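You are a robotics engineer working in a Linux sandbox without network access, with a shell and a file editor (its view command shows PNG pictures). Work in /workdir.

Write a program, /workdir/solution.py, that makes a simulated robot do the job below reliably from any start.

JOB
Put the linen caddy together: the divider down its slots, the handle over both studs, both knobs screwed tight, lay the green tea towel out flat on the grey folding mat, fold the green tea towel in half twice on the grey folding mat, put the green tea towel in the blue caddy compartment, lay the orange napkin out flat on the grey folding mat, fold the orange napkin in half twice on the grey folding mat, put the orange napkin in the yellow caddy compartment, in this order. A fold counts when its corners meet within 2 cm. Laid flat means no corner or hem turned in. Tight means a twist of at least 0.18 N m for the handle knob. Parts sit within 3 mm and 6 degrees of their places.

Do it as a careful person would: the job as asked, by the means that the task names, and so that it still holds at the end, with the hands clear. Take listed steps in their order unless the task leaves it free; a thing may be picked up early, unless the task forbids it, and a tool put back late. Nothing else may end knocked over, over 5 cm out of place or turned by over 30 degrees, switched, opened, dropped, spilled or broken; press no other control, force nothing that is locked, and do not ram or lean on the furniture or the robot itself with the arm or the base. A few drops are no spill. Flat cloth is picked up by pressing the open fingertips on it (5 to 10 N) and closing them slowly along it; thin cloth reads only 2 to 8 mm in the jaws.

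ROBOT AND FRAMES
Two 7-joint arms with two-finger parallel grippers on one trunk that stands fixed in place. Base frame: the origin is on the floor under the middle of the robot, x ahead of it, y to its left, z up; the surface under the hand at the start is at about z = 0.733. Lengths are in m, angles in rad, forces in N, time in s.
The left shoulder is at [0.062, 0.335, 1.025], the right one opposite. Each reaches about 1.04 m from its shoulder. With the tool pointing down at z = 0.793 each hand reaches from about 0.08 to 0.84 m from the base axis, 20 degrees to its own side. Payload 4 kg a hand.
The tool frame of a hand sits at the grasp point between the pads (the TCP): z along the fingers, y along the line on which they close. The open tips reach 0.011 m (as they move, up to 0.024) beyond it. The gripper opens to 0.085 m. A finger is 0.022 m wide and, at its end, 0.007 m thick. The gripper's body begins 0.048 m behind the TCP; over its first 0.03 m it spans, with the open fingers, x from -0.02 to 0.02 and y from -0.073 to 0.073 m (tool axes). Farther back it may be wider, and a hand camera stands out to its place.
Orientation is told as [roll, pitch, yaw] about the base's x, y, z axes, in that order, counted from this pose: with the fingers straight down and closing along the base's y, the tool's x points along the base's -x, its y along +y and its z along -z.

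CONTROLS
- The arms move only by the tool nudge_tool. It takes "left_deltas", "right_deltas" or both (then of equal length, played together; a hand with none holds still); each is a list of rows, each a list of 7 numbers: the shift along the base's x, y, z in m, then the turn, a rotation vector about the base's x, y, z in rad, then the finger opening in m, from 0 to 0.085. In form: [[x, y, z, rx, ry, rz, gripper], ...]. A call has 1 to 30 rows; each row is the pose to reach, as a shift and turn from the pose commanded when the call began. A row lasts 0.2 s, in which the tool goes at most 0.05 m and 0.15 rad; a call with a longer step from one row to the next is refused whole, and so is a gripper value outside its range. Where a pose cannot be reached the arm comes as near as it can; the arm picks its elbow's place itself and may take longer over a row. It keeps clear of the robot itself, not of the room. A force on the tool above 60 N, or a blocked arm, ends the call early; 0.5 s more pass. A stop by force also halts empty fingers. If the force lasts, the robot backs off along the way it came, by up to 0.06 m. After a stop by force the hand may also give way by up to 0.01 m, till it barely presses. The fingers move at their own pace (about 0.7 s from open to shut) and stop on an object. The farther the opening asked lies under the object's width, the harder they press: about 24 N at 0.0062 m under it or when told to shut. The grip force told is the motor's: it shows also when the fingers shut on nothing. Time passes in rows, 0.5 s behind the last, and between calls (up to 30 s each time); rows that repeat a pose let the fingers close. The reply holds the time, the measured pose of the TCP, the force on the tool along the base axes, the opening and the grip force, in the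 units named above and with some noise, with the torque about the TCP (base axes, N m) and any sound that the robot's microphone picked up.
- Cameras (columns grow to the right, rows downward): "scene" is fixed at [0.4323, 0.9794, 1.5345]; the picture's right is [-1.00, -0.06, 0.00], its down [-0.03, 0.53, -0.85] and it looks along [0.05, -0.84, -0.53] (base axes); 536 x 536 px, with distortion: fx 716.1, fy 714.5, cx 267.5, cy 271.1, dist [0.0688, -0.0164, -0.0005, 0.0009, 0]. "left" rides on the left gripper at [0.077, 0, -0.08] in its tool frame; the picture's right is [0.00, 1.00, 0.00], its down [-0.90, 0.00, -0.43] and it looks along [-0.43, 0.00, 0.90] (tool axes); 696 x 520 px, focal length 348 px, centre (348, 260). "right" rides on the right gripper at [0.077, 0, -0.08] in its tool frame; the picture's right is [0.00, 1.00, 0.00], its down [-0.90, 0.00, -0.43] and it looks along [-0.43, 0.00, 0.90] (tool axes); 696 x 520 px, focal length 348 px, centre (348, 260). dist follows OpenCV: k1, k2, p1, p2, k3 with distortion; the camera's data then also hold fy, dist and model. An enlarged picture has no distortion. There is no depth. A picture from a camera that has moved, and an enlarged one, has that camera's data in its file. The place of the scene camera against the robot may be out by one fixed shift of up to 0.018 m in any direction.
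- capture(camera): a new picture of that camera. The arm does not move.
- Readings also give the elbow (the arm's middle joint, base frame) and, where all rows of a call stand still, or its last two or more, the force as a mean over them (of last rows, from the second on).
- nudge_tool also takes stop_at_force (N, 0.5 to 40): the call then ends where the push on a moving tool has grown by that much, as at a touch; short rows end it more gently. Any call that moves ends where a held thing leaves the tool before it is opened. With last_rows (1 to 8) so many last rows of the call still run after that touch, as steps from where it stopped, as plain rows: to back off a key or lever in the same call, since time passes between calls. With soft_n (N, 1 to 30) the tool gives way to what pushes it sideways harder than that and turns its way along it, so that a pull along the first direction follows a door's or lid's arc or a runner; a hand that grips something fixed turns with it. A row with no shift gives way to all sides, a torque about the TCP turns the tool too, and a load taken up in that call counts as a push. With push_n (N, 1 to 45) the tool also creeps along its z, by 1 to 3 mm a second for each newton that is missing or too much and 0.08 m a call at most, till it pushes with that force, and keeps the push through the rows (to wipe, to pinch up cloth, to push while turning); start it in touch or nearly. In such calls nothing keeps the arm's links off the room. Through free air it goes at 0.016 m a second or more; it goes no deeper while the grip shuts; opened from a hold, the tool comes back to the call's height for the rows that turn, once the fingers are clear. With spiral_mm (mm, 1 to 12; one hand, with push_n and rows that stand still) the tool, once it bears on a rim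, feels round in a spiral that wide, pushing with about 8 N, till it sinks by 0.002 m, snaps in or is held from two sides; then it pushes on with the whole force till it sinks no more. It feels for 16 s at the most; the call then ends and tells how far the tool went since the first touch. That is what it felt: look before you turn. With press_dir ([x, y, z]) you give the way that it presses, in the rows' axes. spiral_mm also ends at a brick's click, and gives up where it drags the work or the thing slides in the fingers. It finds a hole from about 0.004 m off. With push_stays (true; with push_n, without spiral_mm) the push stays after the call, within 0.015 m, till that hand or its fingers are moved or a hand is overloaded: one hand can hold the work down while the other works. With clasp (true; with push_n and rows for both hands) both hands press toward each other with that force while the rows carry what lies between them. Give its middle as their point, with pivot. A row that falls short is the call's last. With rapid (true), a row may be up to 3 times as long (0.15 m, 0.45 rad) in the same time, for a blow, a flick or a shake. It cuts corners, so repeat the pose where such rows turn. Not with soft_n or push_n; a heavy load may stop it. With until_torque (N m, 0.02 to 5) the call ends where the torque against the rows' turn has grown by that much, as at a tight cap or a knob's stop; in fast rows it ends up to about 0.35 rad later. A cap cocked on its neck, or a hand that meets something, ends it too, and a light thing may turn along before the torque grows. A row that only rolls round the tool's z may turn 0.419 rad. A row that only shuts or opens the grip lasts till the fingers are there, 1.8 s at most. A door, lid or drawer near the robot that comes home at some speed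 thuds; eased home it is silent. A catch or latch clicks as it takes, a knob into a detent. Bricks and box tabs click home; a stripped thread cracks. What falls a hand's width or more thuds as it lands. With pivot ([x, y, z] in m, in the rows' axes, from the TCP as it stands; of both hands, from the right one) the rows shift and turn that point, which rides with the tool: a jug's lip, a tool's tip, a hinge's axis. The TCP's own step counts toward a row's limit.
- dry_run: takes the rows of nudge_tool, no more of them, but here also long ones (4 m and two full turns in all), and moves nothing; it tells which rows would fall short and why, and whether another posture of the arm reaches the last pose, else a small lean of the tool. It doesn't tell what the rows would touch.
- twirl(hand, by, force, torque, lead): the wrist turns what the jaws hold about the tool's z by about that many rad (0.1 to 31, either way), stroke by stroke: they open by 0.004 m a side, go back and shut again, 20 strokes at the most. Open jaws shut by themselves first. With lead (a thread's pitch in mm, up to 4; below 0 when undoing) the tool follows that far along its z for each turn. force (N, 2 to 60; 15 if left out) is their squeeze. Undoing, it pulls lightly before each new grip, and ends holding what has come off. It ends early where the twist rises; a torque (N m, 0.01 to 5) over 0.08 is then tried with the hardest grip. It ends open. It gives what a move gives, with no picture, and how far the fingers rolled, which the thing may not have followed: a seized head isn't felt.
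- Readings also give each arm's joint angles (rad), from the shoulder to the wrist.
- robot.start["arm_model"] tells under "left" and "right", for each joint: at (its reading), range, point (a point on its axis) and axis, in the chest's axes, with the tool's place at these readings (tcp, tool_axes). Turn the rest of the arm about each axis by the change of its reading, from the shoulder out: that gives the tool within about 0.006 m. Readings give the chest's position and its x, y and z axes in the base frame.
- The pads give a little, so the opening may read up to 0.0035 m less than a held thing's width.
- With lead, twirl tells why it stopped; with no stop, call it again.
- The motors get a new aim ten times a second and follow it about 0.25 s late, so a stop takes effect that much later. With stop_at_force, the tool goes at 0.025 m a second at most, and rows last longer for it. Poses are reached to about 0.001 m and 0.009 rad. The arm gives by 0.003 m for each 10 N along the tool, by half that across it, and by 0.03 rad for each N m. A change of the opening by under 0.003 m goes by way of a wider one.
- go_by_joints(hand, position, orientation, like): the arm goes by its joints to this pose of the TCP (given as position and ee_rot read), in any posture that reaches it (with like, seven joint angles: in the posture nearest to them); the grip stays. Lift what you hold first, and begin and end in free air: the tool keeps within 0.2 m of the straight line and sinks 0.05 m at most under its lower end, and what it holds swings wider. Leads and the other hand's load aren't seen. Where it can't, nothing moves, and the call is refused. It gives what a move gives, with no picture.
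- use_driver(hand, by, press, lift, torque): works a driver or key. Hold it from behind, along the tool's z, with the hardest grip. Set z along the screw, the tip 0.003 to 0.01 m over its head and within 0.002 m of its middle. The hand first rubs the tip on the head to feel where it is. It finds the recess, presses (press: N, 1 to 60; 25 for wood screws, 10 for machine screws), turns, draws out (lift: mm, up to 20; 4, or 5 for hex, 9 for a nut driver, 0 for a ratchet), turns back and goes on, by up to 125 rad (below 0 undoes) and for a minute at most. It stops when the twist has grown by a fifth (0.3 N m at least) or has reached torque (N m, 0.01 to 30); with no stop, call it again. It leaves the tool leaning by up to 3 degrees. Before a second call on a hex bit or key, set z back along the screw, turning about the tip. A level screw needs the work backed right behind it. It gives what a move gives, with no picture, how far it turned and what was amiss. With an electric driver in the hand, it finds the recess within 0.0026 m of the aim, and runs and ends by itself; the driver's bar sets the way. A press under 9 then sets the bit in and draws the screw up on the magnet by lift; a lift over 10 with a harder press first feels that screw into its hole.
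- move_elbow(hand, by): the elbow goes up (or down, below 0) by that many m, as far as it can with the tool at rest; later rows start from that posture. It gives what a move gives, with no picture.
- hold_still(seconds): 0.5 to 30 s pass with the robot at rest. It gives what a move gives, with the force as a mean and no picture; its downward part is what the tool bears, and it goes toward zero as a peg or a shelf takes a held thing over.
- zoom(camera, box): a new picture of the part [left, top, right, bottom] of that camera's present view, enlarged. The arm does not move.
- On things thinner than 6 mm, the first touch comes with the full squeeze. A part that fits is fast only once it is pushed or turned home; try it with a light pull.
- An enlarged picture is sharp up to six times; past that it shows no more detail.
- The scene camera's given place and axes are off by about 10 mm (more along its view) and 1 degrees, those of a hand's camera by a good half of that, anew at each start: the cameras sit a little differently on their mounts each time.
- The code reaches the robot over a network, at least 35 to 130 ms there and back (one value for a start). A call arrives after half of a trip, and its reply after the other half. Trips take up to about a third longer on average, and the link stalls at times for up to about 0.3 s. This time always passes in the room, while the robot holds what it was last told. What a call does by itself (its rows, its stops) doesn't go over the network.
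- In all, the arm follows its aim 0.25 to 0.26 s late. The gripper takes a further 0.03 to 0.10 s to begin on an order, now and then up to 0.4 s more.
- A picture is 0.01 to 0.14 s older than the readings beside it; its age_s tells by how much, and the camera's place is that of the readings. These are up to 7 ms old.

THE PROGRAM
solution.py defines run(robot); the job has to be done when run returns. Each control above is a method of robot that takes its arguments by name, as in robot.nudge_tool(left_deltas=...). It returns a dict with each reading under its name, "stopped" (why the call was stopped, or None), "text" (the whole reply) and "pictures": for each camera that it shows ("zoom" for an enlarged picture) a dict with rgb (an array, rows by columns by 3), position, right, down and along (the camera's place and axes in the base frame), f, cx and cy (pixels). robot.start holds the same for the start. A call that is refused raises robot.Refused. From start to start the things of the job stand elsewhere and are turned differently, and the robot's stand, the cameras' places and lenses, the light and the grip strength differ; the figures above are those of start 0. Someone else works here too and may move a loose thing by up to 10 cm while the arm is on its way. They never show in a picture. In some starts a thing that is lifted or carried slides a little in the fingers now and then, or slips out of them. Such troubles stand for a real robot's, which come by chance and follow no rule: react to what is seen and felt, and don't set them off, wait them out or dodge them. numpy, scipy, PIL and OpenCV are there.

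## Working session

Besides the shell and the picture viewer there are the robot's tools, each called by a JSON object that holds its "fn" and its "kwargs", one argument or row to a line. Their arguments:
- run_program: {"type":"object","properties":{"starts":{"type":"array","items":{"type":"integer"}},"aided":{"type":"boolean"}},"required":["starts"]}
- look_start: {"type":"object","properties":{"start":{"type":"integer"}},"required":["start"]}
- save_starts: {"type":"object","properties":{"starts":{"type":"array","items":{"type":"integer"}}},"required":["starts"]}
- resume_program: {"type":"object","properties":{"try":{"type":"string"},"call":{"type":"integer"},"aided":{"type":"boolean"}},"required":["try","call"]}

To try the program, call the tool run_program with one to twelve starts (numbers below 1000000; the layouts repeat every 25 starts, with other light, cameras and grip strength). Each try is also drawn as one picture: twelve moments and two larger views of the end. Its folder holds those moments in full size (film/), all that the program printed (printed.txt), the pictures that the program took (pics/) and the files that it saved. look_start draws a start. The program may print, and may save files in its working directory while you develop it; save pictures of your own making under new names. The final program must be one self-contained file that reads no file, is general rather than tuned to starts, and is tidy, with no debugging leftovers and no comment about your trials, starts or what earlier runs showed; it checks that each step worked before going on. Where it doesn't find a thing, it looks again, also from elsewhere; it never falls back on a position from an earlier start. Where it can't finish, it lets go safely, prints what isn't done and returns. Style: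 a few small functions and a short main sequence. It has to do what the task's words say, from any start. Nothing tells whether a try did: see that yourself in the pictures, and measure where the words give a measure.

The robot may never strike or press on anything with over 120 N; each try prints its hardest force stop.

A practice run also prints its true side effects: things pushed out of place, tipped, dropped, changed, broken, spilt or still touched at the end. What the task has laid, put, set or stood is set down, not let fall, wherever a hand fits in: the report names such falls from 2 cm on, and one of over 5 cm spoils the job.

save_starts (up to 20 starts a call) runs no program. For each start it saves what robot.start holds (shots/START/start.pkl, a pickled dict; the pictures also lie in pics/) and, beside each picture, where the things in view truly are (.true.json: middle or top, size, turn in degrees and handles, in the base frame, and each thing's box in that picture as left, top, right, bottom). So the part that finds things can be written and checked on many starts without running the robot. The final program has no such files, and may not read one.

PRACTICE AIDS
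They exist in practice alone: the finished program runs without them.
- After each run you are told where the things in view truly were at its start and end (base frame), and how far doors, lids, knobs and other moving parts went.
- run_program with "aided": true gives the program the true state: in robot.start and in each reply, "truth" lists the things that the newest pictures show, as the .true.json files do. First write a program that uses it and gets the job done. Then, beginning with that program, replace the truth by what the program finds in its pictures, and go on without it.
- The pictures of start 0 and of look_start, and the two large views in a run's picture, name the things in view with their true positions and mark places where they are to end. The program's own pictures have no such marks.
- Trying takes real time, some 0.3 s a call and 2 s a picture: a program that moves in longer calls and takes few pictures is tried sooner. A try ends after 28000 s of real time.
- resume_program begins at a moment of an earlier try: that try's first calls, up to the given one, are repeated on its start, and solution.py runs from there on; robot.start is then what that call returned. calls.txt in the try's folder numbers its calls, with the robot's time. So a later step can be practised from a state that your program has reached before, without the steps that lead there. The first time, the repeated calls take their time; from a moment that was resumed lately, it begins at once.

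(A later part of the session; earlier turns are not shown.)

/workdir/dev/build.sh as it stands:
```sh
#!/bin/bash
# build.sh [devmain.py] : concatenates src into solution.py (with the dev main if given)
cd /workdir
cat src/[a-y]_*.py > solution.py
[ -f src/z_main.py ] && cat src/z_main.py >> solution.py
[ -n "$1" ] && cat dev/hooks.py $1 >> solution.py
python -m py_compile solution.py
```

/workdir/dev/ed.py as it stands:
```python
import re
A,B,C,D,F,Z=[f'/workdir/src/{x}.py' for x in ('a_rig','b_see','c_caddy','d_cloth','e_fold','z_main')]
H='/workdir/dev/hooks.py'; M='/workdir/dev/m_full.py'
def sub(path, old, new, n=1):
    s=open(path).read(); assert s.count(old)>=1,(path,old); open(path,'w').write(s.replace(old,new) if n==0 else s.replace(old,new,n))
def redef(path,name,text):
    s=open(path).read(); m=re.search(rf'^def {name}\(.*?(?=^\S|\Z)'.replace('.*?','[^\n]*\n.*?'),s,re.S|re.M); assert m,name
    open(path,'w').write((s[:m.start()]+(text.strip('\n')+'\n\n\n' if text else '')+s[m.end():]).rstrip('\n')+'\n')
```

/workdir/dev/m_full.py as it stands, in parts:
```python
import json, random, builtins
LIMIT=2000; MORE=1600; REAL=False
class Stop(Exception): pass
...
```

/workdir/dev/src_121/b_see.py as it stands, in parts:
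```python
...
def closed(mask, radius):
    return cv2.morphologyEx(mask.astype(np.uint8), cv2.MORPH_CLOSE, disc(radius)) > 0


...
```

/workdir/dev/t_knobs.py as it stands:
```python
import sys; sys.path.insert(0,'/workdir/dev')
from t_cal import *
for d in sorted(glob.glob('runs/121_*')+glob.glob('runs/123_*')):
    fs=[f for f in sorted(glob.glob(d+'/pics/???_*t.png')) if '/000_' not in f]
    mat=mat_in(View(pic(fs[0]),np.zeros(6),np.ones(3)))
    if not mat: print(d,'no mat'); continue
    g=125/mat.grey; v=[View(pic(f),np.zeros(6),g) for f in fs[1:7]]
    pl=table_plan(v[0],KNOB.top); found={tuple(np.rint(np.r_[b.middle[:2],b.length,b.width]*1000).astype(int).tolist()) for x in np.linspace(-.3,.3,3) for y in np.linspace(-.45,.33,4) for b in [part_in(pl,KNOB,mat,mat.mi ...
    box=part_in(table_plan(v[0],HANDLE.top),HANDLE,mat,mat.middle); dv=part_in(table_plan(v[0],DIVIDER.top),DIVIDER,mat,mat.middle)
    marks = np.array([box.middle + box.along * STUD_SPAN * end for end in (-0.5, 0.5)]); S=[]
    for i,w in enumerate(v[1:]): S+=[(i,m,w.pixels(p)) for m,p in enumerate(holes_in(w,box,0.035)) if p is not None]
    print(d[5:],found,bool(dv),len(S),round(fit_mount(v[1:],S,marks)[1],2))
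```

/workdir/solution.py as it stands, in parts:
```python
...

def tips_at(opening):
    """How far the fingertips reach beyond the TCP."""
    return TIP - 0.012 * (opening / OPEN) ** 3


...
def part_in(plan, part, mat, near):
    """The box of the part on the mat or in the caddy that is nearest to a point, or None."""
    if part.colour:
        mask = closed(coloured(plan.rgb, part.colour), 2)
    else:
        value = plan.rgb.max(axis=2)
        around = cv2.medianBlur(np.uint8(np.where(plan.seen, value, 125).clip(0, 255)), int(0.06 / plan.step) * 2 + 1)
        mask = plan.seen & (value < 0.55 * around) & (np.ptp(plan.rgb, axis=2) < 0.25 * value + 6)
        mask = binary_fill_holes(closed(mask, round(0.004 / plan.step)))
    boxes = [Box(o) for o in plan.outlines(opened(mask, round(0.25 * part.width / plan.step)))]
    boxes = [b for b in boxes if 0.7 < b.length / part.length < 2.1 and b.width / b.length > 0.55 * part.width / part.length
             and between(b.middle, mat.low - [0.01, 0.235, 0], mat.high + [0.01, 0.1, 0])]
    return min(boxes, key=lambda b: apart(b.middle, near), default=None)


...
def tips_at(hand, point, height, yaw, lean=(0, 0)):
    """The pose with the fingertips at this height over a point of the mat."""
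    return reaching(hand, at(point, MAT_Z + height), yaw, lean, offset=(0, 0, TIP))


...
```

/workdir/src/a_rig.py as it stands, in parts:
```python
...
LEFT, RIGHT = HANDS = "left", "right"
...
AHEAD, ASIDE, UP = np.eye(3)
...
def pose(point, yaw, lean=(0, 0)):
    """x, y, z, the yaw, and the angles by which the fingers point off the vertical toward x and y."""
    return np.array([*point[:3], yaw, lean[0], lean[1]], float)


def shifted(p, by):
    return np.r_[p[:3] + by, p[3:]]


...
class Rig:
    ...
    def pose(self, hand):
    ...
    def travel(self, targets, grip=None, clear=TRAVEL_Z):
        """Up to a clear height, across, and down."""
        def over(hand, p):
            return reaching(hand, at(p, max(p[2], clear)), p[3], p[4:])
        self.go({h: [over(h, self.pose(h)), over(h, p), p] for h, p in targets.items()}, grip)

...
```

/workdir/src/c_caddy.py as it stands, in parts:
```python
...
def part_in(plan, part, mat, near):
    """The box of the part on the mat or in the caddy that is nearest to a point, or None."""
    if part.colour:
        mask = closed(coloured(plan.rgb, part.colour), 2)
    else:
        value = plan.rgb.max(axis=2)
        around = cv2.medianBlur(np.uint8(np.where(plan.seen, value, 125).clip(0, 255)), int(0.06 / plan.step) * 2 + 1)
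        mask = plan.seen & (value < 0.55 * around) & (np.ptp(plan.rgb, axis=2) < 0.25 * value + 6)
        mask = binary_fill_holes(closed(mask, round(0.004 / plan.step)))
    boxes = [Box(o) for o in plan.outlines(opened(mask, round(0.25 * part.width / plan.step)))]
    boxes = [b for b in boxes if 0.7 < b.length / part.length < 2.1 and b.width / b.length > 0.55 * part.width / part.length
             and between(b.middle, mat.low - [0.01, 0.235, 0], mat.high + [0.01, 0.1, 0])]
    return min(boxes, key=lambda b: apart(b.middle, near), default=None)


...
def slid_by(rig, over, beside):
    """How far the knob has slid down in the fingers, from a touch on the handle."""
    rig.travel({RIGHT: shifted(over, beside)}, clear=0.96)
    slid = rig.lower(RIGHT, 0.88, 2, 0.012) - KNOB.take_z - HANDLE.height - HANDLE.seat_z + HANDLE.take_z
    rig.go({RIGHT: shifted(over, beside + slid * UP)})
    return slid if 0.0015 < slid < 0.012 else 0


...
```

View /workdir/view/a.png

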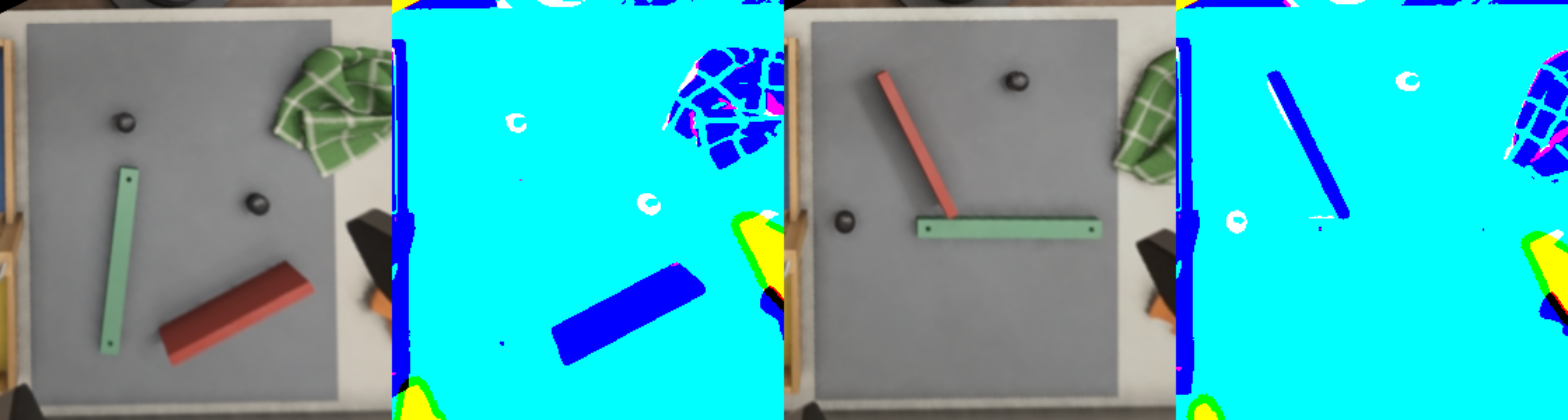

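```bash
cd /workdir; cat > /tmp/e.py <<'E'
import sys; sys.path.insert(0,'dev')
from ed import *
sub(C,'closed(mask, round(0.004 / plan.step))','closed(mask, round(0.008 / plan.step))')
sub(C,'round(0.25 * part.width / plan.step)','round(0.004 / plan.step)')
sub(C,'''    rig.travel({RIGHT: shifted(over, beside)}, clear=0.96)
''','''    rig.travel({RIGHT: shifted(over, beside + 0.02 * UP + np.copysign(0.07, rig.pose(RIGHT)[0] - over[0]) * AHEAD)})
    rig.travel({RIGHT: shifted(over, beside)})
''')
E
python /tmp/e.py; dev/build.sh; python dev/t_knobs.py | cut -c1-120; cat src/d_cloth.py
```

```text
121_start126 {(687, -198, 34, 28), (568, -376, 32, 28)} True 10 0.44
121_start131 {(513, -295, 30, 26), (628, -260, 32, 28)} True 9 0.14
121_start132 {(340, -359, 26, 24), (674, -238, 32, 28)} True 8 0.13
121_start133 {(355, -120, 32, 26), (556, -364, 32, 28)} True 9 0.15
121_start136 {(505, -375, 30, 26), (361, -454, 28, 26)} True 9 0.3
121_start137 {(383, -170, 32, 26), (375, -229, 30, 26)} True 9 0.16
121_start138 {(530, -115, 33, 27), (489, -315, 30, 26)} True 9 0.19
121_start139 {(587, -136, 35, 27), (621, -320, 32, 29)} True 9 0.18
121_start142 {(530, -84, 34, 27), (415, -274, 28, 26)} True 9 0.14
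121_start144 {(840, -454, 35, 21), (527, -461, 30, 26), (434, -419, 28, 26)} True 9 0.18
121_start145 {(444, -162, 31, 28), (432, -335, 28, 26)} True 9 0.19
121_start149 {(498, -410, 28, 27), (335, -364, 26, 24)} True 9 0.2
123_start100 {(735, -270, 35, 28), (504, -246, 30, 27)} True 9 0.26
123_start101 {(562, -370, 32, 28), (681, -190, 34, 28)} True 9 0.28
123_start107 {(669, -235, 35, 28), (335, -356, 28, 26)} True 8 0.16
123_start111 {(357, -452, 28, 26), (501, -373, 30, 26)} True 9 0.23
123_start113 {(497, -319, 30, 26), (539, -117, 30, 30)} True 8 0.18
123_start118 {(469, -301, 30, 26), (528, -392, 31, 29)} True 9 0.23


# ---------------------------------------------------------------- seeing cloth

Cloth = namedtuple("Cloth", "name colour width length floor spring")  # spring: how far a folded half slips back
TOWEL = Cloth("green tea towel", "green", 0.29, 0.41, "blue", 0.009)
NAPKIN = Cloth("orange napkin", "orange", 0.31, 0.31, "yellow", 0.002)
# Its place on the outline, where its hems would meet, where the cloth ends, how far short, the way inward, its angle.
Corner = namedtuple("Corner", "index point tip short inward angle")


def line_through(points):
    """A point and the way of the line that most of the points follow."""
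    dx, dy, x, y = cv2.fitLine(np.float32(points[:, :2] * 1000), cv2.DIST_HUBER, 1, 0.01, 0.001).ravel()
    way = at([dx, dy])
    return at([x / 1000, y / 1000], points[0, 2]), way * np.sign(way @ (points[-1] - points[0]))


class Shape:
    """A cloth's outline on the table, in even steps, counter-clockwise."""
    STEP = 0.002

    def __init__(self, outline):
        area = cv2.contourArea(np.float32(outline[:, :2]), oriented=True)
        outline = gaussian_filter1d(outline[::1 if area > 0 else -1], 1.5, axis=0, mode="wrap")
        run = np.r_[0, np.cumsum(apart(outline[1:], outline[:-1]))]
        self.outline = np.column_stack([np.interp(np.arange(0, run[-1], self.STEP), run, c) for c in outline.T])
        self.area, self.middle = abs(area), self.outline.mean(axis=0)

    def stretch(self, index, start, end):
        steps = np.rint(np.linspace(start, end, 50) / self.STEP).astype(int)
        return self.outline.take(index + steps, axis=0, mode="wrap")

    def run(self, start, end):
        return (end - start) % len(self.outline) * self.STEP

    def corner(self, index, after=0.09, before=0.09):
        a, u = line_through(self.stretch(index, 0.03, max(after, 0.04)))
        b, v = line_through(self.stretch(index, -0.03, -max(before, 0.04)))
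        angle = (heading(v) - heading(u) + 0.5) % (2 * np.pi) - 0.5
        point = a + u * np.cross(b - a, v)[2] / np.sin(angle) if 1 < angle < 2.2 else self.outline[index]
        inward, near = toward(heading(u) + angle / 2), self.stretch(index, -0.05, 0.05)
        aside = np.abs(np.cross(near - point, inward)[:, 2])
        short = ((near - point) @ inward)[aside < aside.min() + 0.008].min()
        return Corner(index, point, point + inward * short, short, inward, angle)

    def corners(self):
        """All places where the outline turns sharply outward."""
        chords = (np.roll(self.outline, -40, axis=0) - np.roll(self.outline, -10, axis=0)) @ [1, 1j, 0]
        turn = gaussian_filter1d((np.angle(chords / np.roll(chords, 50)) + 2.2) % (2 * np.pi) - 2.2, 5, mode="wrap")
        return [self.corner(i) for i in np.flatnonzero((turn == maximum_filter1d(turn, 41, mode="wrap")) & (turn > 0.9))]

    def quad(self):
        """The near left, near right, far right and far left corners of the four-sided figure that fits."""
        turn = wrapped(heading(Box(self.outline).along), np.pi / 2)
        ends = [np.argmax(gaussian_filter1d(self.outline @ toward(turn + eighth * np.pi / 4), 10, mode="wrap"))
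                for eighth in (3, 5, 7, 1)]
        return [self.corner(end, self.run(end, ends[i - 3]) - 0.03, self.run(ends[i - 1], end) - 0.03)
                for i, end in enumerate(ends)]

    def sides(self):
        """The lengths of that figure's near, right, far and left sides."""
        points = np.array([corner.point for corner in self.quad()])
        return apart(points, np.roll(points, -1, axis=0))

    def stray(self):
        """How far the outline strays from that figure."""
        figure = np.float32([corner.point[:2] * 1000 for corner in self.quad()])
        return max(abs(cv2.pointPolygonTest(figure, tuple(p), True)) for p in self.outline[:, :2] * 1000) / 1000


def cloth_plan(mat, view):
    return Plan(view, mat.middle + [-0.025, 0.17, 0.003], 0.41, 0.0015)


def cloth_in(plan, cloth, mat, shade=0.0):
    """The shape of the cloth on or beside the mat, or None. On the mat, its pale stripes count in.

    What has less than this share of the cloth's brightness is left out as shade.
    """
    table = between(plan.grid, mat.low - [0.08, 0.01, 0], mat.high + [0.03, 0.35, 0])
    dyed = opened(coloured(plan.rgb, cloth.colour) & table & plan.seen, 1)
    bright = plan.rgb[..., :2].max(axis=2)
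    pale = (bright > np.minimum(1.09 * plan.rgb[..., 2], 175)) & between(plan.grid, mat.low + 0.005, mat.high - 0.005)
    mask = dyed | shrunk(pale, 2) & ~shrunk(~dyed, round(0.018 / plan.step))
    mask = closed(mask & (bright * dyed.sum() >= shade * bright[dyed].sum()), 5)
    for outline in plan.outlines(mask)[:1]:
        shape = Shape(outline)
        shape.whole = np.sum(~shrunk(plan.seen, 3)[plan.cells(outline)]) < 5
        shape.plan, shape.mask = plan, mask
        if shape.area > 0.004:
            return shape
    return None


def find_cloth(rig, mat, cloth, near):
    """The cloth's shape, if possible from a view that shows all of it."""
    shape = None
    for hand in HANDS[:1 + rig.twisted(RIGHT)]:
        rig.park(hand)
    for yaw, height in ((np.pi, 0.5), (np.pi, 0.58), (0.5 * np.pi, 0.55), (1.5 * np.pi, 0.55)):
        shape = cloth_in(cloth_plan(mat, rig.look(RIGHT, at(near, MAT_Z), height, yaw, 0.33)), cloth, mat) or shape
        if shape and shape.whole:
            break
        near = shape.middle if shape else mat.middle + 0.1 * ASIDE
    if shape is None:
        raise Failed(f"the {cloth.name} is nowhere to be seen")
    return shape


def close_up(rig, mat, corner):
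    """An enlarged plan of a corner, seen aslant from outside, so that what stands higher seems to end short."""
    point, yaw = corner.point + 0.025 * corner.inward, heading(np.maximum(corner.inward, [0, -1, 0]))
    rig.park(LEFT)
    view = rig.look(RIGHT, np.minimum(point, mat.high - [0.09, -1, -1]), 0.3, yaw, 0.45)
    return Plan(rig.enlarge(RIGHT, view, point, 0.075), point, 0.08, 0.0005)


def corner_in(plan, mat, cloth, corner):
    """The shape in a close-up, and its corner."""
    shape = cloth_in(plan, cloth, mat, 0.6)
    if shape is None:
        raise Failed(f"the {cloth.name} is not where it was seen")
    return shape, shape.corner(np.argmin(apart(shape.outline, corner.point - 0.03 * corner.inward)), 0.07, 0.07)


def curl(shape, corner):
    """Grows with how short and how blunt a corner ends."""
    chords = apart(shape.stretch(corner.index, -0.038, 0.01), shape.stretch(corner.index, -0.01, 0.038))
    return corner.short + 1.5 * (chords.min() - 0.0205)


def spread(shape, corner):
    """How far apart the layers at a corner end, from the dark lines under their hems."""
    plan, light = shape.plan, cv2.GaussianBlur(np.log(shape.plan.rgb[..., :2].max(axis=2) + 1), (0, 0), 0.7)
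    dark = cv2.morphologyEx(light, cv2.MORPH_BLACKHAT, disc(4)) > 0.1
    lines = np.vstack([corner.point, shape.stretch(corner.index, -0.03, 0.03),
                       *plan.outlines(dark & shrunk(binary_fill_holes(shape.mask), 3))])
    depths = (lines - corner.point) @ np.transpose([toward(heading(corner.inward) + side * (np.pi - corner.angle) / 2) for side in (1, -1)])
    depths = depths[depths.max(axis=1) < 0.035 + depths.min(axis=1)]
    return np.hypot(*np.max(depths * (depths <= depths[:, ::-1]), axis=0))


# ---------------------------------------------------------------- handling cloth

INSIDE, OUTSIDE, TILT = 0.03, 0.012, 0.05  # how the fingertips stand astride an edge that they pinch


def room(mat, p):
    """How far a hand at this pose is from the wall behind the mat and from the caddy beside it."""
    balls = hull_of(p)
    handle = np.maximum((balls - at([mat.middle[0] + 0.01, mat.low[1] - 0.02], 0.875)), [-1, 0, 0])
    rim = np.maximum(balls - at([0, mat.low[1] - 0.015], 0.777), 0)[:, 1:]
    free = [mat.high[0] + 0.02 - balls[:, 0], np.linalg.norm(handle, axis=1) - 0.022, np.linalg.norm(rim, axis=1)]
    return (np.min(free, axis=0) - HULL[:, 3]).min()


def kept_clear(mat, p):
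    """The pose, moved toward the mat's middle as far as the wall and the caddy ask."""
    moved = (shifted(p, by * unit(at(mat.middle - p[:3]))) for by in np.arange(0, 0.2, 0.004))
    return next((q for q in moved if room(mat, q) > 0.014), p)


def tips_of(p):
    return p[:3] + axes_of(p)[:, 2] * TIP


def tips_at(hand, point, height, yaw, lean=(0, 0)):
    """The pose with the fingertips at this height over a point of the mat."""
    return reaching(hand, at(point, MAT_Z + height), yaw, lean, offset=(0, 0, TIP))


def stances(hand, mat, point, inward, turn=0.0, tilt=0.0):
    """Poses with the fingertips on a point and closing this way, that leave the wrist this turn; each with its cost."""
    low = heading(point - SHOULDER[hand]) + 0.3
    for lean, yaw in product(np.arange(-0.7, 0.71, 0.05), heading(inward) + np.pi * np.arange(-1.5, 3)):
        if low < min(yaw, yaw + turn) and max(yaw, yaw + turn) < low + 5.68:
            p = on_one_tip(at(point, MAT_Z), yaw, inward * tilt + np.cross(UP, inward) * lean, 0)
            if reaches(hand, p) and room(mat, p) > 0.005:
                yield abs(lean) + 10 * max(0.025 - room(mat, p), 0), p


def hold_of(corner):
    """Where the inner fingertip goes to pinch a corner."""
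    return corner.tip + corner.inward * np.clip(INSIDE - corner.short, 0.018, INSIDE)


def together(options):
    """The pairs of the hands' stances that leave room for each other, each with its cost."""
    for (a, left), (b, right) in product(options[LEFT], options[RIGHT]):
        if gap(left, right) > 0.005:
            yield a + b, {LEFT: left, RIGHT: right}


def cheapest(options):
    best = min(options, key=lambda option: option[0], default=None)
    if best is None:
        raise Failed("the cloth lies where the hands cannot get at it")
    return best[1]


def touch_down(rig, hand, stance, opening, clear=0.9):
    rig.travel({hand: drawn_back(stance, 0.06)}, opening, clear)
    rig.move({hand: shifted(stance, 0.018 * UP)}, speed=0.1)
    if apart(rig.pose(hand), stance) > 0.01 or rig.move({hand: shifted(stance, -0.02 * UP)}, stop_at_force=3):
        raise Failed("the arm does not get to the cloth")


def gather(rig, slides, opening, force):
    """Presses the fingertips on the cloth and closes them slowly, while each hand slides by that much."""
    parts = np.r_[0, 0, np.linspace(0, 1, round(opening / 0.007) + 1)]
    rig.call("nudge_tool", push_n=force, **{
        f"{hand}_deltas": [np.r_[slide * part, 0, 0, 0, opening * (1 - part)].tolist() for part in parts]
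        for hand, slide in slides.items()})
    rig.grip.update(dict.fromkeys(slides, 0))
    check_hold(rig, slides)


def holds(rig, hand):
    return rig.grip[hand] == 0 and 0.0004 < rig.width(hand) < 0.02


def check_hold(rig, hands):
    if not all(holds(rig, hand) for hand in hands):
        raise Failed("the pinch took no cloth")


def pinch(rig, hand, stance, inward, opening=INSIDE + OUTSIDE):
    """Presses the inner fingertip on the cloth, and draws the other up to it. If that misses, a deeper pinch follows."""
    across = axes_of(stance)[:, 1]
    slide = across * np.sign(across @ inward) * opening / 2
    touch_down(rig, hand, shifted(stance, -slide), opening)
    try:
        gather(rig, {hand: slide}, opening, 6)
    except Failed:
        flat = stance[4:] - inward[:2] * (stance[4:] @ inward[:2])
        rig.go({hand: shifted(stance, 0.02 * UP)})
        touch_down(rig, hand, on_one_tip(tips_of(stance) - 0.5 * slide, stance[3], flat, 0), opening, 0)
        gather(rig, {hand: slide}, opening, 9)


def pinch_both(rig, corners, poses):
    """The nearer hand goes first, since the other arm has to reach over it."""
    for hand in sorted(HANDS, key=lambda h: poses[h][0] + 0.05 * SIDE[h]):
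        if hand == LEFT and rig.grip[RIGHT]:
            rig.park(RIGHT)
        pinch(rig, hand, poses[hand], corners[hand].inward)


def holding(hand, point, height, yaw, turn):
    """The pose, turned off the yaw of a hanging cloth, that holds a corner with no slack in the hem between the hands."""
    lean = min(np.arccos(min(np.sqrt(0.5) / np.cos(turn), 1)), 4 * height)
    return tips_at(hand, point, height, yaw + turn, toward(turn - SIDE[hand] * np.pi / 2) * lean)


def handier(rig, mat, point, inward):
    """The hand that gets at a point better, and its stance. The other one makes room."""
    hand, stance = cheapest((cost + 0.2 * (h == LEFT), (h, p)) for h in HANDS for cost, p in stances(h, mat, point, inward))
    rig.park(OTHER[hand])
    return hand, stance


def uncurl(rig, mat, corner):
    """Nips a tip that stands up or lies turned in, and bends its crease the other way by turning the whole corner over
    and back. False if there is no such tip to nip.
    """
    crease, inward = max(corner.short - 0.002, 0.013), corner.inward
    start, foot, opening = corner.point + 1.5 * crease * inward, corner.point + crease * inward, crease + 0.028
    hand, stance = handier(rig, mat, foot, inward)
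    poses = [on_one_tip(at(foot + (start - foot) * rest, MAT_Z), stance[3], stance[4:], opening * rest, 0)
             for rest in np.linspace(1, 0, 7)]
    touch_down(rig, hand, poses[0], opening)
    rig.call("nudge_tool", **{f"{hand}_deltas": [rig.row(poses[0], shifted(p, 0.0025 * UP), o)
                                                 for p, o in zip(poses, np.linspace(opening, 0, 7))]})
    rig.grip[hand] = 0
    nipped = holds(rig, hand)
    if nipped:
        leaning = [tips_at(hand, foot + 0.12 * inward, 0.002, stance[3], lean * inward) for lean in np.linspace(0.6, 0, 7)]
        over = next((p for p in leaning if room(mat, p) > 0.015), leaning[-1])
        way = [shifted(poses[-1], 0.003 * inward + 0.022 * UP), shifted(poses[-1], 0.03 * inward + 0.045 * UP),
               shifted(poses[-1], 0.075 * inward + 0.045 * UP), shifted(over, 0.018 * UP)]
        rig.go({hand: [*way, over]}, speed=0.08)
        rig.go({hand: way[::-1]}, speed=0.08)
    rig.release([hand])
    return nipped


def slide(rig, mat, shape, goal, turn):
    """Presses the open fingers on a folded cloth, slides it to a goal and turns it square, by about that much."""
    box = Box(shape.outline)
    turn = 1.05 * (turn - wrapped(heading(box.along), np.pi / 2))  # the cloth lags a little behind the hand
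    stance = cheapest((cost + 0.01 * abs(p[3] + turn / 2 - np.pi), p)
                      for cost, p in stances(RIGHT, mat, box.middle, box.along, turn))
    touch_down(rig, RIGHT, stance, OPEN)
    rig.drag(RIGHT, goal - box.middle, turn)
    return goal


# ---------------------------------------------------------------- laying a cloth out flat

SLANT = unit([0.45, -0.89, 0])  # the line along which a cloth is drawn out, clear of the caddy and the other cloth


def near_left(mat, cloth):
    """Where a cloth that is laid out has its near left corner."""
    return at([max(mat.low[0] + 0.025, min(0.39, mat.high[0] - 0.06 - cloth.length)), mat.high[1] - 0.04])


def trail(rig, mat, cloth, hand):
    """Lets the cloth hang from one hand and trails it onto the mat, so that corners come free."""
    drop, end, here = np.hypot(cloth.width, cloth.length), near_left(mat, TOWEL) + [0.29, -0.28, 0], rig.pose(hand)
    rig.go({hand: [tips_at(hand, here, max(0.7 * drop, tips_of(here)[2] - MAT_Z), here[3]), tips_at(hand, end - SLANT * (drop + 0.07), drop, 3.6)]})
    rig.go({hand: [tips_at(hand, end - SLANT * back, up, 3.6) for back, up in ((0.25, 0.25), (0.03, 0.08), (0, 0.015))]})
    rig.release([hand])
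    return end - SLANT * drop * 0.4


def set_down(rig, mat, cloth):
    """After a mishap: frees the hands, and brings a cloth that is still in the air back onto the mat."""
    bearers = [hand for hand in HANDS if holds(rig, hand) and tips_of(rig.pose(hand))[2] > MAT_Z + 0.03]
    for hand in HANDS:
        if hand not in bearers[-1:] and (rig.grip[hand] == 0 or rig.pose(hand)[2] < 0.85):
            rig.release([hand], max(rig.grip[hand], 0.045))
    for hand in bearers[-1:]:
        rig.park(OTHER[hand])
        trail(rig, mat, cloth, hand)


def inner_points(shape):
    """The points that lie well inside a shape."""
    inside = cv2.fillPoly(np.zeros(shape.mask.shape, np.uint8), [np.int32(shape.plan.cells(shape.outline)[::-1]).T], 1)
    depth = cv2.distanceTransform(inside, cv2.DIST_L2, 5) * shape.plan.step
    return shape.plan.points(np.argwhere(depth > min(0.025, 0.8 * depth.max())))


def off(points, shape):
    """How far points are from a shape, if there is one."""
    return apart(points[:, None], shape.outline[::5]).min(axis=1) if shape else np.ones(len(points))


def loose_part(mat, shape, other):
    """A point of the cloth that is within easy reach, clear of the other cloth and, on the mat, far from the middle."""
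    points, handy = inner_points(shape), at([0.45, mat.middle[1]]) + np.random.normal(0, 0.06, 3)
    cost = apart(points, handy) - 1.2 * apart(points, shape.middle) * (points[:, 1] < mat.high[1])
    return points[np.argmin(cost - 5 * np.minimum(off(points, other), 0.07))]


def move_aside(rig, mat, other, shape):
    """Draws the nearest part of the other cloth away, toward the back of the table beside the mat."""
    points = inner_points(other)
    point = points[np.argmin(np.abs(off(points, shape) - 0.05) + 0.2 * apart(points, mat.middle))]
    rig.park(RIGHT)
    pinch(rig, LEFT, cheapest(stances(LEFT, mat, point + 0.02 * ASIDE, ASIDE)), ASIDE, 0.04)
    end, yaw = mat.high + [-0.06, 0.15, 0], rig.pose(LEFT)[3]
    rig.go({LEFT: [kept_clear(mat, tips_at(LEFT, p, up, yaw, 0.4 * AHEAD)) for p, up in ((point, 0.1), (end, 0.1), (end, 0.03))]})
    rig.release([LEFT])


def draw_out(rig, mat, cloth, point):
    """Trails the cloth onto the mat by a pinch of its top layer."""
    across = np.cross(UP, unit(at(point - SHOULDER[RIGHT])))
    pinch(rig, RIGHT, cheapest(stances(RIGHT, mat, point + across * 0.02, across)), across, 0.04)
    return trail(rig, mat, cloth, RIGHT)


def doubt(shape, cloth, a, b):
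    """How unlike the two ends of one hem these corners look."""
    run, chord = shape.run(a.index, b.index), apart(a.tip, b.tip)
    length = min(abs(run - cloth.width), abs(run - cloth.length) + 0.1 * shape.area / (cloth.width * cloth.length))
    return length / 0.04 + (run - chord) / 0.05 + (abs(a.angle - np.pi / 2) + abs(b.angle - np.pi / 2)) / 0.5


def hem_grips(mat, cloth, shape, idle):
    """The ways to take the likelier hems: cost, then the hands' corners, stances and turns to hold the hem across.

    After idle rounds the costs are blurred, so that another way gets its turn.
    """
    pairs = [(a, b) for a, b in permutations(shape.corners(), 2) if apart(a.tip, b.tip) > 0.19]
    for pair in [pair for pair in pairs if doubt(shape, cloth, *pair) < 4.5]:
        for same_side_up, (a, b) in enumerate((pair, pair[::-1])):
            swing = wrapped(np.pi / 2 - heading(a.tip - b.tip))
            corners = {LEFT: a, RIGHT: b}
            turns = {h: swing + wrapped(-heading(c.inward) - swing, np.pi) for h, c in corners.items()}
            blur = np.random.normal(-0.6 * abs(swing) * (idle % 2), 0.1 + 0.3 * idle)
            if abs(swing + heading(a.tip + b.tip)) < 1.85:
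                for cost, poses in together({h: stances(h, mat, hold_of(c), c.inward, turns[h] + SIDE[h] * np.pi / 4, TILT)
                                             for h, c in corners.items()}):
                    yield doubt(shape, cloth, *pair) + cost + same_side_up + 0.3 * abs(swing) + blur, (corners, poses, turns)


def pull_taut(rig, longest, share=0.5):
    """Draws the hands apart, the left by this share, till the cloth is taut; how far apart the fingertips end."""
    left, right = rig.pose(LEFT), rig.pose(RIGHT)
    more = unit(tips_of(left) - tips_of(right)) * (longest - apart(tips_of(left), tips_of(right)))
    paths = {LEFT: shifted(left, more * share), RIGHT: shifted(right, more * (share - 1))}
    if rig.move(paths, speed=0.015 * share, stop_at_force=1.2):
        rig.go({LEFT: left, RIGHT: right})
        raise Failed("the cloth does not come taut between the hands")
    return apart(*(tips_of(rig.pose(hand)) for hand in HANDS))


def lay_by_hem(rig, mat, cloth, corners, poses, turns):
    """Lets the cloth hang from both hands, stretches it and lays it down away from the robot."""
    def hands(span, way):
        wide = min(span, 0.385)
        right = np.maximum(near_left(mat, cloth) - ASIDE * (0.015 + wide), [0, mat.low[1] + 0.08, 0])
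        places = {LEFT: right + ASIDE * wide, RIGHT: right + AHEAD * np.sqrt(span ** 2 - wide ** 2)}
        return {h: [kept_clear(mat, holding(h, places[h] + AHEAD * ahead, up, poses[h][3] + turns[h], SIDE[h] * turn))
                    for ahead, up, turn in way] for h in HANDS}
    pinch_both(rig, corners, poses)
    rig.go({hand: tips_at(hand, poses[hand], 0.2, poses[hand][3], poses[hand][4:]) for hand in HANDS})
    rig.go(hands(max(0.2, apart(*poses.values()) - 0.01), [(0.0, cloth.length + 0.04, 0)]))
    span = pull_taut(rig, np.hypot(cloth.width, cloth.length) + 0.03, 1) - 0.006
    drop = min(cloth.length, cloth.width * cloth.length / (span + 0.035))
    rig.go(hands(span, [(-0.09, drop + 0.01, 0)]), speed=0.1)
    rig.go(hands(span, [(0.06, drop - 0.08, 0.1), (drop - 0.17, 0.13, 0.4), (drop - 0.12, 0.08, 0.65),
                        (drop - 0.06, 0.032, np.pi / 4), (drop - 0.035, 0.026, np.pi / 4)]), speed=0.15)
    rig.release(HANDS)
    return near_left(mat, cloth) + [drop / 2, -span / 2, 0]


def measures(shape, deep, wide, within):
    """Whether the shape is a rectangle of this size, roughly square to the robot."""
    return np.abs(shape.sides() - [wide, deep] * 2).max() < within and shape.stray() < within


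def lies_flat(mat, cloth, shape, leeway):
    return (shape.area > 0.96 * cloth.width * cloth.length and measures(shape, cloth.length, cloth.width, 0.014)
            and all(c.short < 0.002 + leeway and between(c.point, mat.low - 0.005, mat.high + 0.005) for c in shape.quad())
            and any(ridge_grips(mat, shape)))


def tidy_corner(rig, mat, cloth, due):
    """Looks at a corner from close by, uncurls it as long as that helps, and draws out a pleat. Gives the curl left."""
    corner, worst = due, 0.035
    for enough in (0.01, 0.013, 0.014, np.inf):
        shape, corner = corner_in(close_up(rig, mat, corner), mat, cloth, corner)
        bend = curl(shape, corner)
        if not (enough < bend < worst and uncurl(rig, mat, corner)):
            break
        worst = min(worst - 0.005, bend + 0.002)
    slack = (corner.tip - due.point) @ due.inward - max(corner.short, 0.003)
    if slack > 0.007 and bend < 0.014:
        hand, stance = handier(rig, mat, corner.tip + 0.008 * due.inward, due.inward)
        touch_down(rig, hand, stance, 0.001)
        rig.drag(hand, -slack * due.inward)
    return bend


def lay_flat(rig, mat, cloth):
    """Each laying frees the corners that hang lowest, and the next one takes the cloth by these."""
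    near, best, idle, leeway = mat.middle + 0.2 * ASIDE, 0, 0, 0.014
    for _ in range(40):
        retry(3, set_down, rig, mat, cloth)
        shape = find_cloth(rig, mat, cloth, near)
        other = cloth_in(shape.plan, NAPKIN, mat) if cloth is TOWEL else None
        near, share = shape.middle, shape.area / (cloth.width * cloth.length)
        best, idle = (share, 0) if share > best + 0.03 else (best, idle + 1)
        try:
            if near[1] < mat.high[1] and off(shape.outline, other).min() < 0.035:
                move_aside(rig, mat, other, shape)
                best = 0
                continue
            if share > 0.91:
                lengthwise = measures(shape, cloth.length, cloth.width, 0.045)
                bends = [tidy_corner(rig, mat, cloth, c) for c in shape.quad()
                         if c.short < 0.05 and (lengthwise or c.short > 0.012)]
                shape = find_cloth(rig, mat, cloth, near)
                if max(bends, default=1) < leeway and lies_flat(mat, cloth, shape, leeway):
                    return shape
                leeway = min(leeway + 0.002 * lengthwise, 0.02)
            ways = list(hem_grips(mat, cloth, shape, idle)) if share > 0.3 + 0.14 * idle and near[1] < mat.high[1] else []
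            if ways:
                near = lay_by_hem(rig, mat, cloth, *cheapest(ways))
            else:
                near = draw_out(rig, mat, cloth, loose_part(mat, shape, other))
            best = min(best, 0.88) if ways else 0
        except Failed as trouble:
            print(f"Trying again: {trouble}.")
    raise Failed(f"the {cloth.name} does not come to lie flat")
```

```bash
cd /workdir; cat src/e_fold.py
```

```text
# ---------------------------------------------------------------- folding and stowing

RIDGE, GAPE = 0.044, 0.084  # the openings to pinch a ridge and to scoop
LAYER = 0.00055  # the least that a layer of cloth reads in the fingers
SCOOP_LEAN = {LEFT: 1.08, RIGHT: 1.0}


def ridge_grips(mat, shape):
    """The stances, with their cost, at the two ends of the line across the cloth's middle."""
    near_l, near_r, far_r, far_l = (corner.point for corner in shape.quad())
    across = unit(near_l + far_l - near_r - far_r)
    ends = {LEFT: (near_l + far_l) / 2 - 0.016 * across, RIGHT: (near_r + far_r) / 2 + 0.014 * across}
    for cost, poses in together({h: stances(h, mat, ends[h], np.cross(across, UP)) for h in HANDS}):
        if min(poses[hand][3] for hand in HANDS) > np.pi:
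            yield cost + abs(poses[RIGHT][5]), poses


def fold_hanging(rig, mat, cloth, shape):
    """Lifts the cloth by its middle line and draws the hanging halves over the table's edge, which closes them up."""
    def hands(way):
        return {h: [tips_at(h, [edge + ahead, line + SIDE[h] * span / 2], up, 1.5 * np.pi, [-lean, poses[h][5]])
                    for ahead, up, lean in way] for h in HANDS}
    poses, drop, edge = cheapest(ridge_grips(mat, shape)), shape.sides()[1::2].mean() / 2, mat.low[0] - 0.02
    line, span = mat.high[1] - 0.195, apart(*map(tips_of, poses.values()))
    rig.park(RIGHT)
    for hand in HANDS:
        touch_down(rig, hand, poses[hand], RIDGE)
    gather(rig, dict.fromkeys(HANDS, np.zeros(3)), RIDGE, 8)
    for up in (0.02, 0.06):
        rig.go({hand: shifted(poses[hand], up * UP) for hand in HANDS}, speed=0.1)
        check_hold(rig, HANDS)
    out = max(0.15 - edge, -0.09)
    rig.go(hands([(shape.middle[0] - edge, drop + 0.01, 0.45), (out, drop - 0.01, 0.65)]), speed=0.15)
    rig.go(hands([(out, drop - 0.05, 0.65), (-0.02, drop - 0.07, 0.55)]), speed=0.06)
    rig.go(hands([(0.06, 0.05, 0.45), (drop, 0.03, 0.45), (drop + 0.14, 0.018, 0.45)]), speed=0.12)
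    rig.release([LEFT])
    return at([edge + 0.16 + drop / 2, line])


def turn_sideways(rig, mat, cloth, middle):
    """The right hand keeps its end of the fold, the left presses on the cloth, and together they give it a quarter turn."""
    def turned(p, part, upright):
        turn = Rotation.from_rotvec(-part * np.pi / 2 * UP)
        point = middle + (goal - middle) * [part, part ** 3, 0] + turn.apply(tips_of(p) - middle) - 0.003 * upright * UP
        return on_one_tip(point, p[3] - part * np.pi / 2, turn.apply(at(p[4:])) * (1 - upright), 0)
    goal = at([max(0.385, mat.low[0] + 0.055) + cloth.width / 2, -0.08 - cloth.length / 4])
    touch_down(rig, LEFT, tips_at(LEFT, middle + [-0.022, 0.01, 0], -0.005, 1.5 * np.pi, -0.3 * ASIDE), 0.07)
    poses = {LEFT: shifted(rig.pose(LEFT), -0.0027 * UP), RIGHT: rig.pose(RIGHT)}
    rig.go({h: [turned(poses[h], part, part if h == LEFT else 0.9 * np.sin(np.pi * part)) for part in np.linspace(0, 1, 9)]
            for h in HANDS}, speed=0.08)
    return cloth_in(cloth_plan(mat, rig.look(LEFT, at(goal, MAT_Z), 0.42, np.pi, 0.3)), cloth, mat)


def turn_back(rig, mat, cloth, shape):
    return slide(rig, mat, shape, at([min(0.5, mat.middle[0] - 0.055), mat.high[1] - 0.015 - cloth.width / 4]), np.pi / 2)


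def scooping(hand, point, aim, opening=GAPE, roll=0.0, rise=0.0):
    """The pose of a hand that leans far over to point this way, with its lower fingertip at the point."""
    return on_one_tip(point, aim + np.pi / 2 + roll, toward(aim) * (SCOOP_LEAN[hand] - rise), opening)


def scoop(rig, mat, hand, corner, edge, inward):
    """The other hand lifts a corner by a pinch across the fold, so that this one can slip a finger under the edge that
    runs from there. Gives the height at which that fingertip just clears the mat.
    """
    def lifting(up, slack):
        return tips_at(helper, hold + slack * corner.inward, up, held[3], 0.6 * along)

    def under(depth, aside, z):
        return scooping(hand, at(corner.point + depth * across + (gate + aside) * along, z), heading(across) - 0.25)
    helper, along = OTHER[hand], unit(edge)
    across = unit(corner.inward - along * (corner.inward @ along))
    hold = tips_of(rig.pose(RIGHT)) if hand == LEFT else corner.point + 0.009 * (across + along) + 0.018 * inward
    gate = (hold - corner.point) @ along + 0.042
    if hand == LEFT:
        rig.swing(LEFT, bent_back(LEFT, 1.2))
    rig.go({hand: [under(*((0.08, 0.16) if hand == LEFT else (0, 0.06)), MAT_Z + 0.07), under(-0.03, 0.06, MAT_Z + 0.025)]}, GAPE)
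    z = rig.lower(hand, MAT_Z, 2) - under(0, 0, 0)[2] + 0.002
    rig.go({hand: under(-0.03, 0.06, z)})
    if hand == RIGHT:
        retry(2, pinch, rig, LEFT, cheapest((cost + 0.1 * abs(p[3] - CAMERA_OUT[LEFT]), p)
                                            for cost, p in stances(LEFT, mat, hold, inward, 0, TILT)), inward)
    held = rig.pose(helper)
    rig.go({helper: [lifting(0.02, 0), lifting(0.06, 0.018)]}, speed=0.08)
    rig.go({hand: [under(-0.025, 0, z), under(0.045, 0, z), under(0.05, 0.02, z)]}, speed=0.05)
    rig.go({helper: lifting(0.04, 0), hand: under(0.04, max(0.03, edge @ along / 2 - gate), z)}, speed=0.05)
    return z


def clamp(rig, hand, tip, aim, layers):
    """Brings the upper finger down on the lower one, and checks that all layers are between them."""
    here = rig.pose(hand)
    rig.call("nudge_tool", **{f"{hand}_deltas": [rig.row(here, scooping(hand, tip + 0.003 * UP, aim, opening), opening)
                                                 for opening in np.linspace(GAPE, 0, 9)[1:]]})
    rig.grip[hand] = 0
    if rig.width(hand) < layers * LAYER:
        raise Failed("not all layers are in the fingers")


def fold_over(rig, mat, cloth, shape):
    """Turns the near half over onto the far half like a page: the left hand has its open corner, the right the other."""
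    def turning(start, end, part):
        reach = (1 - (0.24 if part < 0.5 else -0.1) * np.sin(2 * np.pi * part)) * np.exp(1j * np.pi * part)
        return (start + end) / 2 + (start - end) / 2 * reach.real + (apart(start, end) / 2 - 0.024) * reach.imag * UP
    near_l, near_r, far_r, far_l = shape.quad()
    left = unit(near_l.point - near_r.point)
    ahead, aim = np.cross(left, UP), heading(-left) + 0.3
    z = scoop(rig, mat, LEFT, near_r, near_l.point - near_r.point, left)
    start, end = at(near_l.point + 0.02 * ahead - 0.036 * left, z), far_l.point + (cloth.spring - 0.035) * ahead - 0.035 * left
    rig.go({LEFT: scooping(LEFT, start + 0.016 * ahead + 0.008 * left, aim + 1),
            RIGHT: shifted(rig.pose(RIGHT), -0.015 * UP - 0.006 * left)}, speed=0.05)
    rig.go({LEFT: [scooping(LEFT, start + (0.016 * ahead + 0.008 * left) * rest, aim + rest)
                   for rest in (0.8, 0.6, 0.4, 0.2, 0)]})
    clamp(rig, LEFT, start, aim, 2)
    rig.go({LEFT: [scooping(LEFT, start + 0.003 * UP, aim, 0, rise=rise) for rise in (0.8, 0)]})  # uncurls the tip
    held, parts = rig.pose(RIGHT), np.linspace(0, 1, 17)[1:]
    spine = at(tips_of(held), MAT_Z + 0.012), at(far_r.point - 0.024 * ahead + 0.022 * left, MAT_Z + 0.012)
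    rig.go({LEFT: [scooping(LEFT, turning(at(start, MAT_Z + 0.016), at(end, MAT_Z + 0.016), part), aim - 0.47 * part,
                            0, np.pi * part) for part in parts],
            RIGHT: [on_one_tip(turning(*spine, part), held[3] - np.pi * part, held[4:], 0) for part in parts]}, speed=0.08)
    here = rig.pose(LEFT)
    rig.go({LEFT: shifted(here, 0.012 * axes_of(here)[:, 1])}, 0.024, speed=0.03)
    rig.go({LEFT: [shifted(rig.pose(LEFT), 0.045 * left + up * UP) for up in (0.003, 0.06)]}, speed=0.08)
    rig.release([RIGHT], 0.012)
    return shape.middle + 0.07 * ahead


def find_floor(rig, cloth):
    floor = search(rig, f"{cloth.floor} compartment", lambda view: floor_in(view, cloth.floor))
    return floor_in(rig.look(RIGHT, floor.middle, 0.38, 0.5 * np.pi, 0.1), cloth.floor) or floor


def over_floor(mat, floor, aside):
    """A point of a compartment that keeps the hand a little farther from the handle."""
    return floor.middle + [0.012 * np.sign(floor.middle[0] - mat.middle[0]), aside, 0]


def stow(rig, mat, shape, floor):
    """Takes the packet by its spine and draws it over the caddy's rim, so that it settles flat in its compartment."""
    _, near, far, _ = shape.quad()
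    end = over_floor(mat, floor, -0.055)
    aim = heading(far.point - near.point) + np.pi / 2
    z = scoop(rig, mat, RIGHT, far, near.point - far.point, toward(aim))
    tip = at((near.point + far.point) / 2 + 0.032 * toward(aim), z)
    rig.go({LEFT: shifted(rig.pose(LEFT), -0.018 * UP)}, speed=0.05)
    rig.release([LEFT])
    rig.park(LEFT)
    rig.go({RIGHT: scooping(RIGHT, tip, aim)}, speed=0.05)
    clamp(rig, RIGHT, tip, aim, 4)
    run = at(end + 0.3 * ASIDE - tip)
    trails = [(part, np.pi / 2 + share * (heading(-run) - np.pi / 2)) for part, share in ((0.35, 0.7), (1, 0.9))]
    rig.go({RIGHT: [tips_at(RIGHT, tip + run * part, 0.01 + 0.015 * part, way + np.pi / 2, (1 - part / 2) * toward(way))
                    for part, way in trails]}, speed=0.08)
    way = ((0.24, 0.06), (0.2, 0.08), (0.12, 0.07), (0.05, 0.045), (0, 0.016))
    rig.go({RIGHT: [tips_at(RIGHT, end + ASIDE * back, up, np.pi) for back, up in way]}, speed=0.1)
    rig.release([RIGHT], 0.03)


def packet_in(rig, cloth, floor):
    """The shape of what hides a compartment's floor, or None."""
    plan = Plan(rig.look(RIGHT, floor.middle, 0.33, 0.5 * np.pi, 0.25), floor.middle + 0.006 * UP, 0.14)
    points = plan.grid - floor.middle
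    inside = np.abs(points @ np.array([floor.along, np.cross(UP, floor.along)]).T) < np.array([floor.length, floor.width]) / 2
    outlines = plan.outlines(opened(~coloured(plan.rgb, cloth.floor) & shrunk(inside.all(axis=2), 3), 4))
    return Shape(outlines[0]) if outlines else None


def neat(rig, mat, cloth, shape):
    """Whether a folded cloth has the size that it should, and its four corners meet."""
    corner = shape.quad()[0]
    return (measures(shape, cloth.length / 2, cloth.width / 2, 0.012)
            and spread(*corner_in(close_up(rig, mat, corner), mat, cloth, corner)) < 0.0195)


def take_out(rig, mat, cloth, floor, shape):
    aside = np.clip(shape.middle[1] - floor.middle[1], -0.06, 0.06)
    pinch(rig, RIGHT, tips_at(RIGHT, over_floor(mat, floor, aside + 0.018), 0, np.pi), ASIDE, 0.036)
    trail(rig, mat, cloth, RIGHT)
```

```bash
cd /workdir; cat > /tmp/e.py <<'E'
import sys; sys.path.insert(0,'dev')
from ed import *
sub(A,'tips_at(opening)','tip_reach(opening)',0); sub(C,'tips_at(opening)','tip_reach(opening)',0)
sub(C,'beside + 0.02 * UP + np.copysign(0.07, rig.pose(RIGHT)[0] - over[0]) * AHEAD','beside + 0.02 * UP - 0.07 * AHEAD')
sub(C,'b.width / b.length > 0.55 * part.width','b.width / b.length > 0.62 * part.width')
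sub(M,'LIMIT=2000; MORE=1600; REAL=False','LIMIT=2500; MORE=1700; REAL=True')
E
python /tmp/e.py; dev/build.sh dev/m_full.py; python -m pyflakes solution.py 2>/dev/null | head
```

```text
(no output)
```

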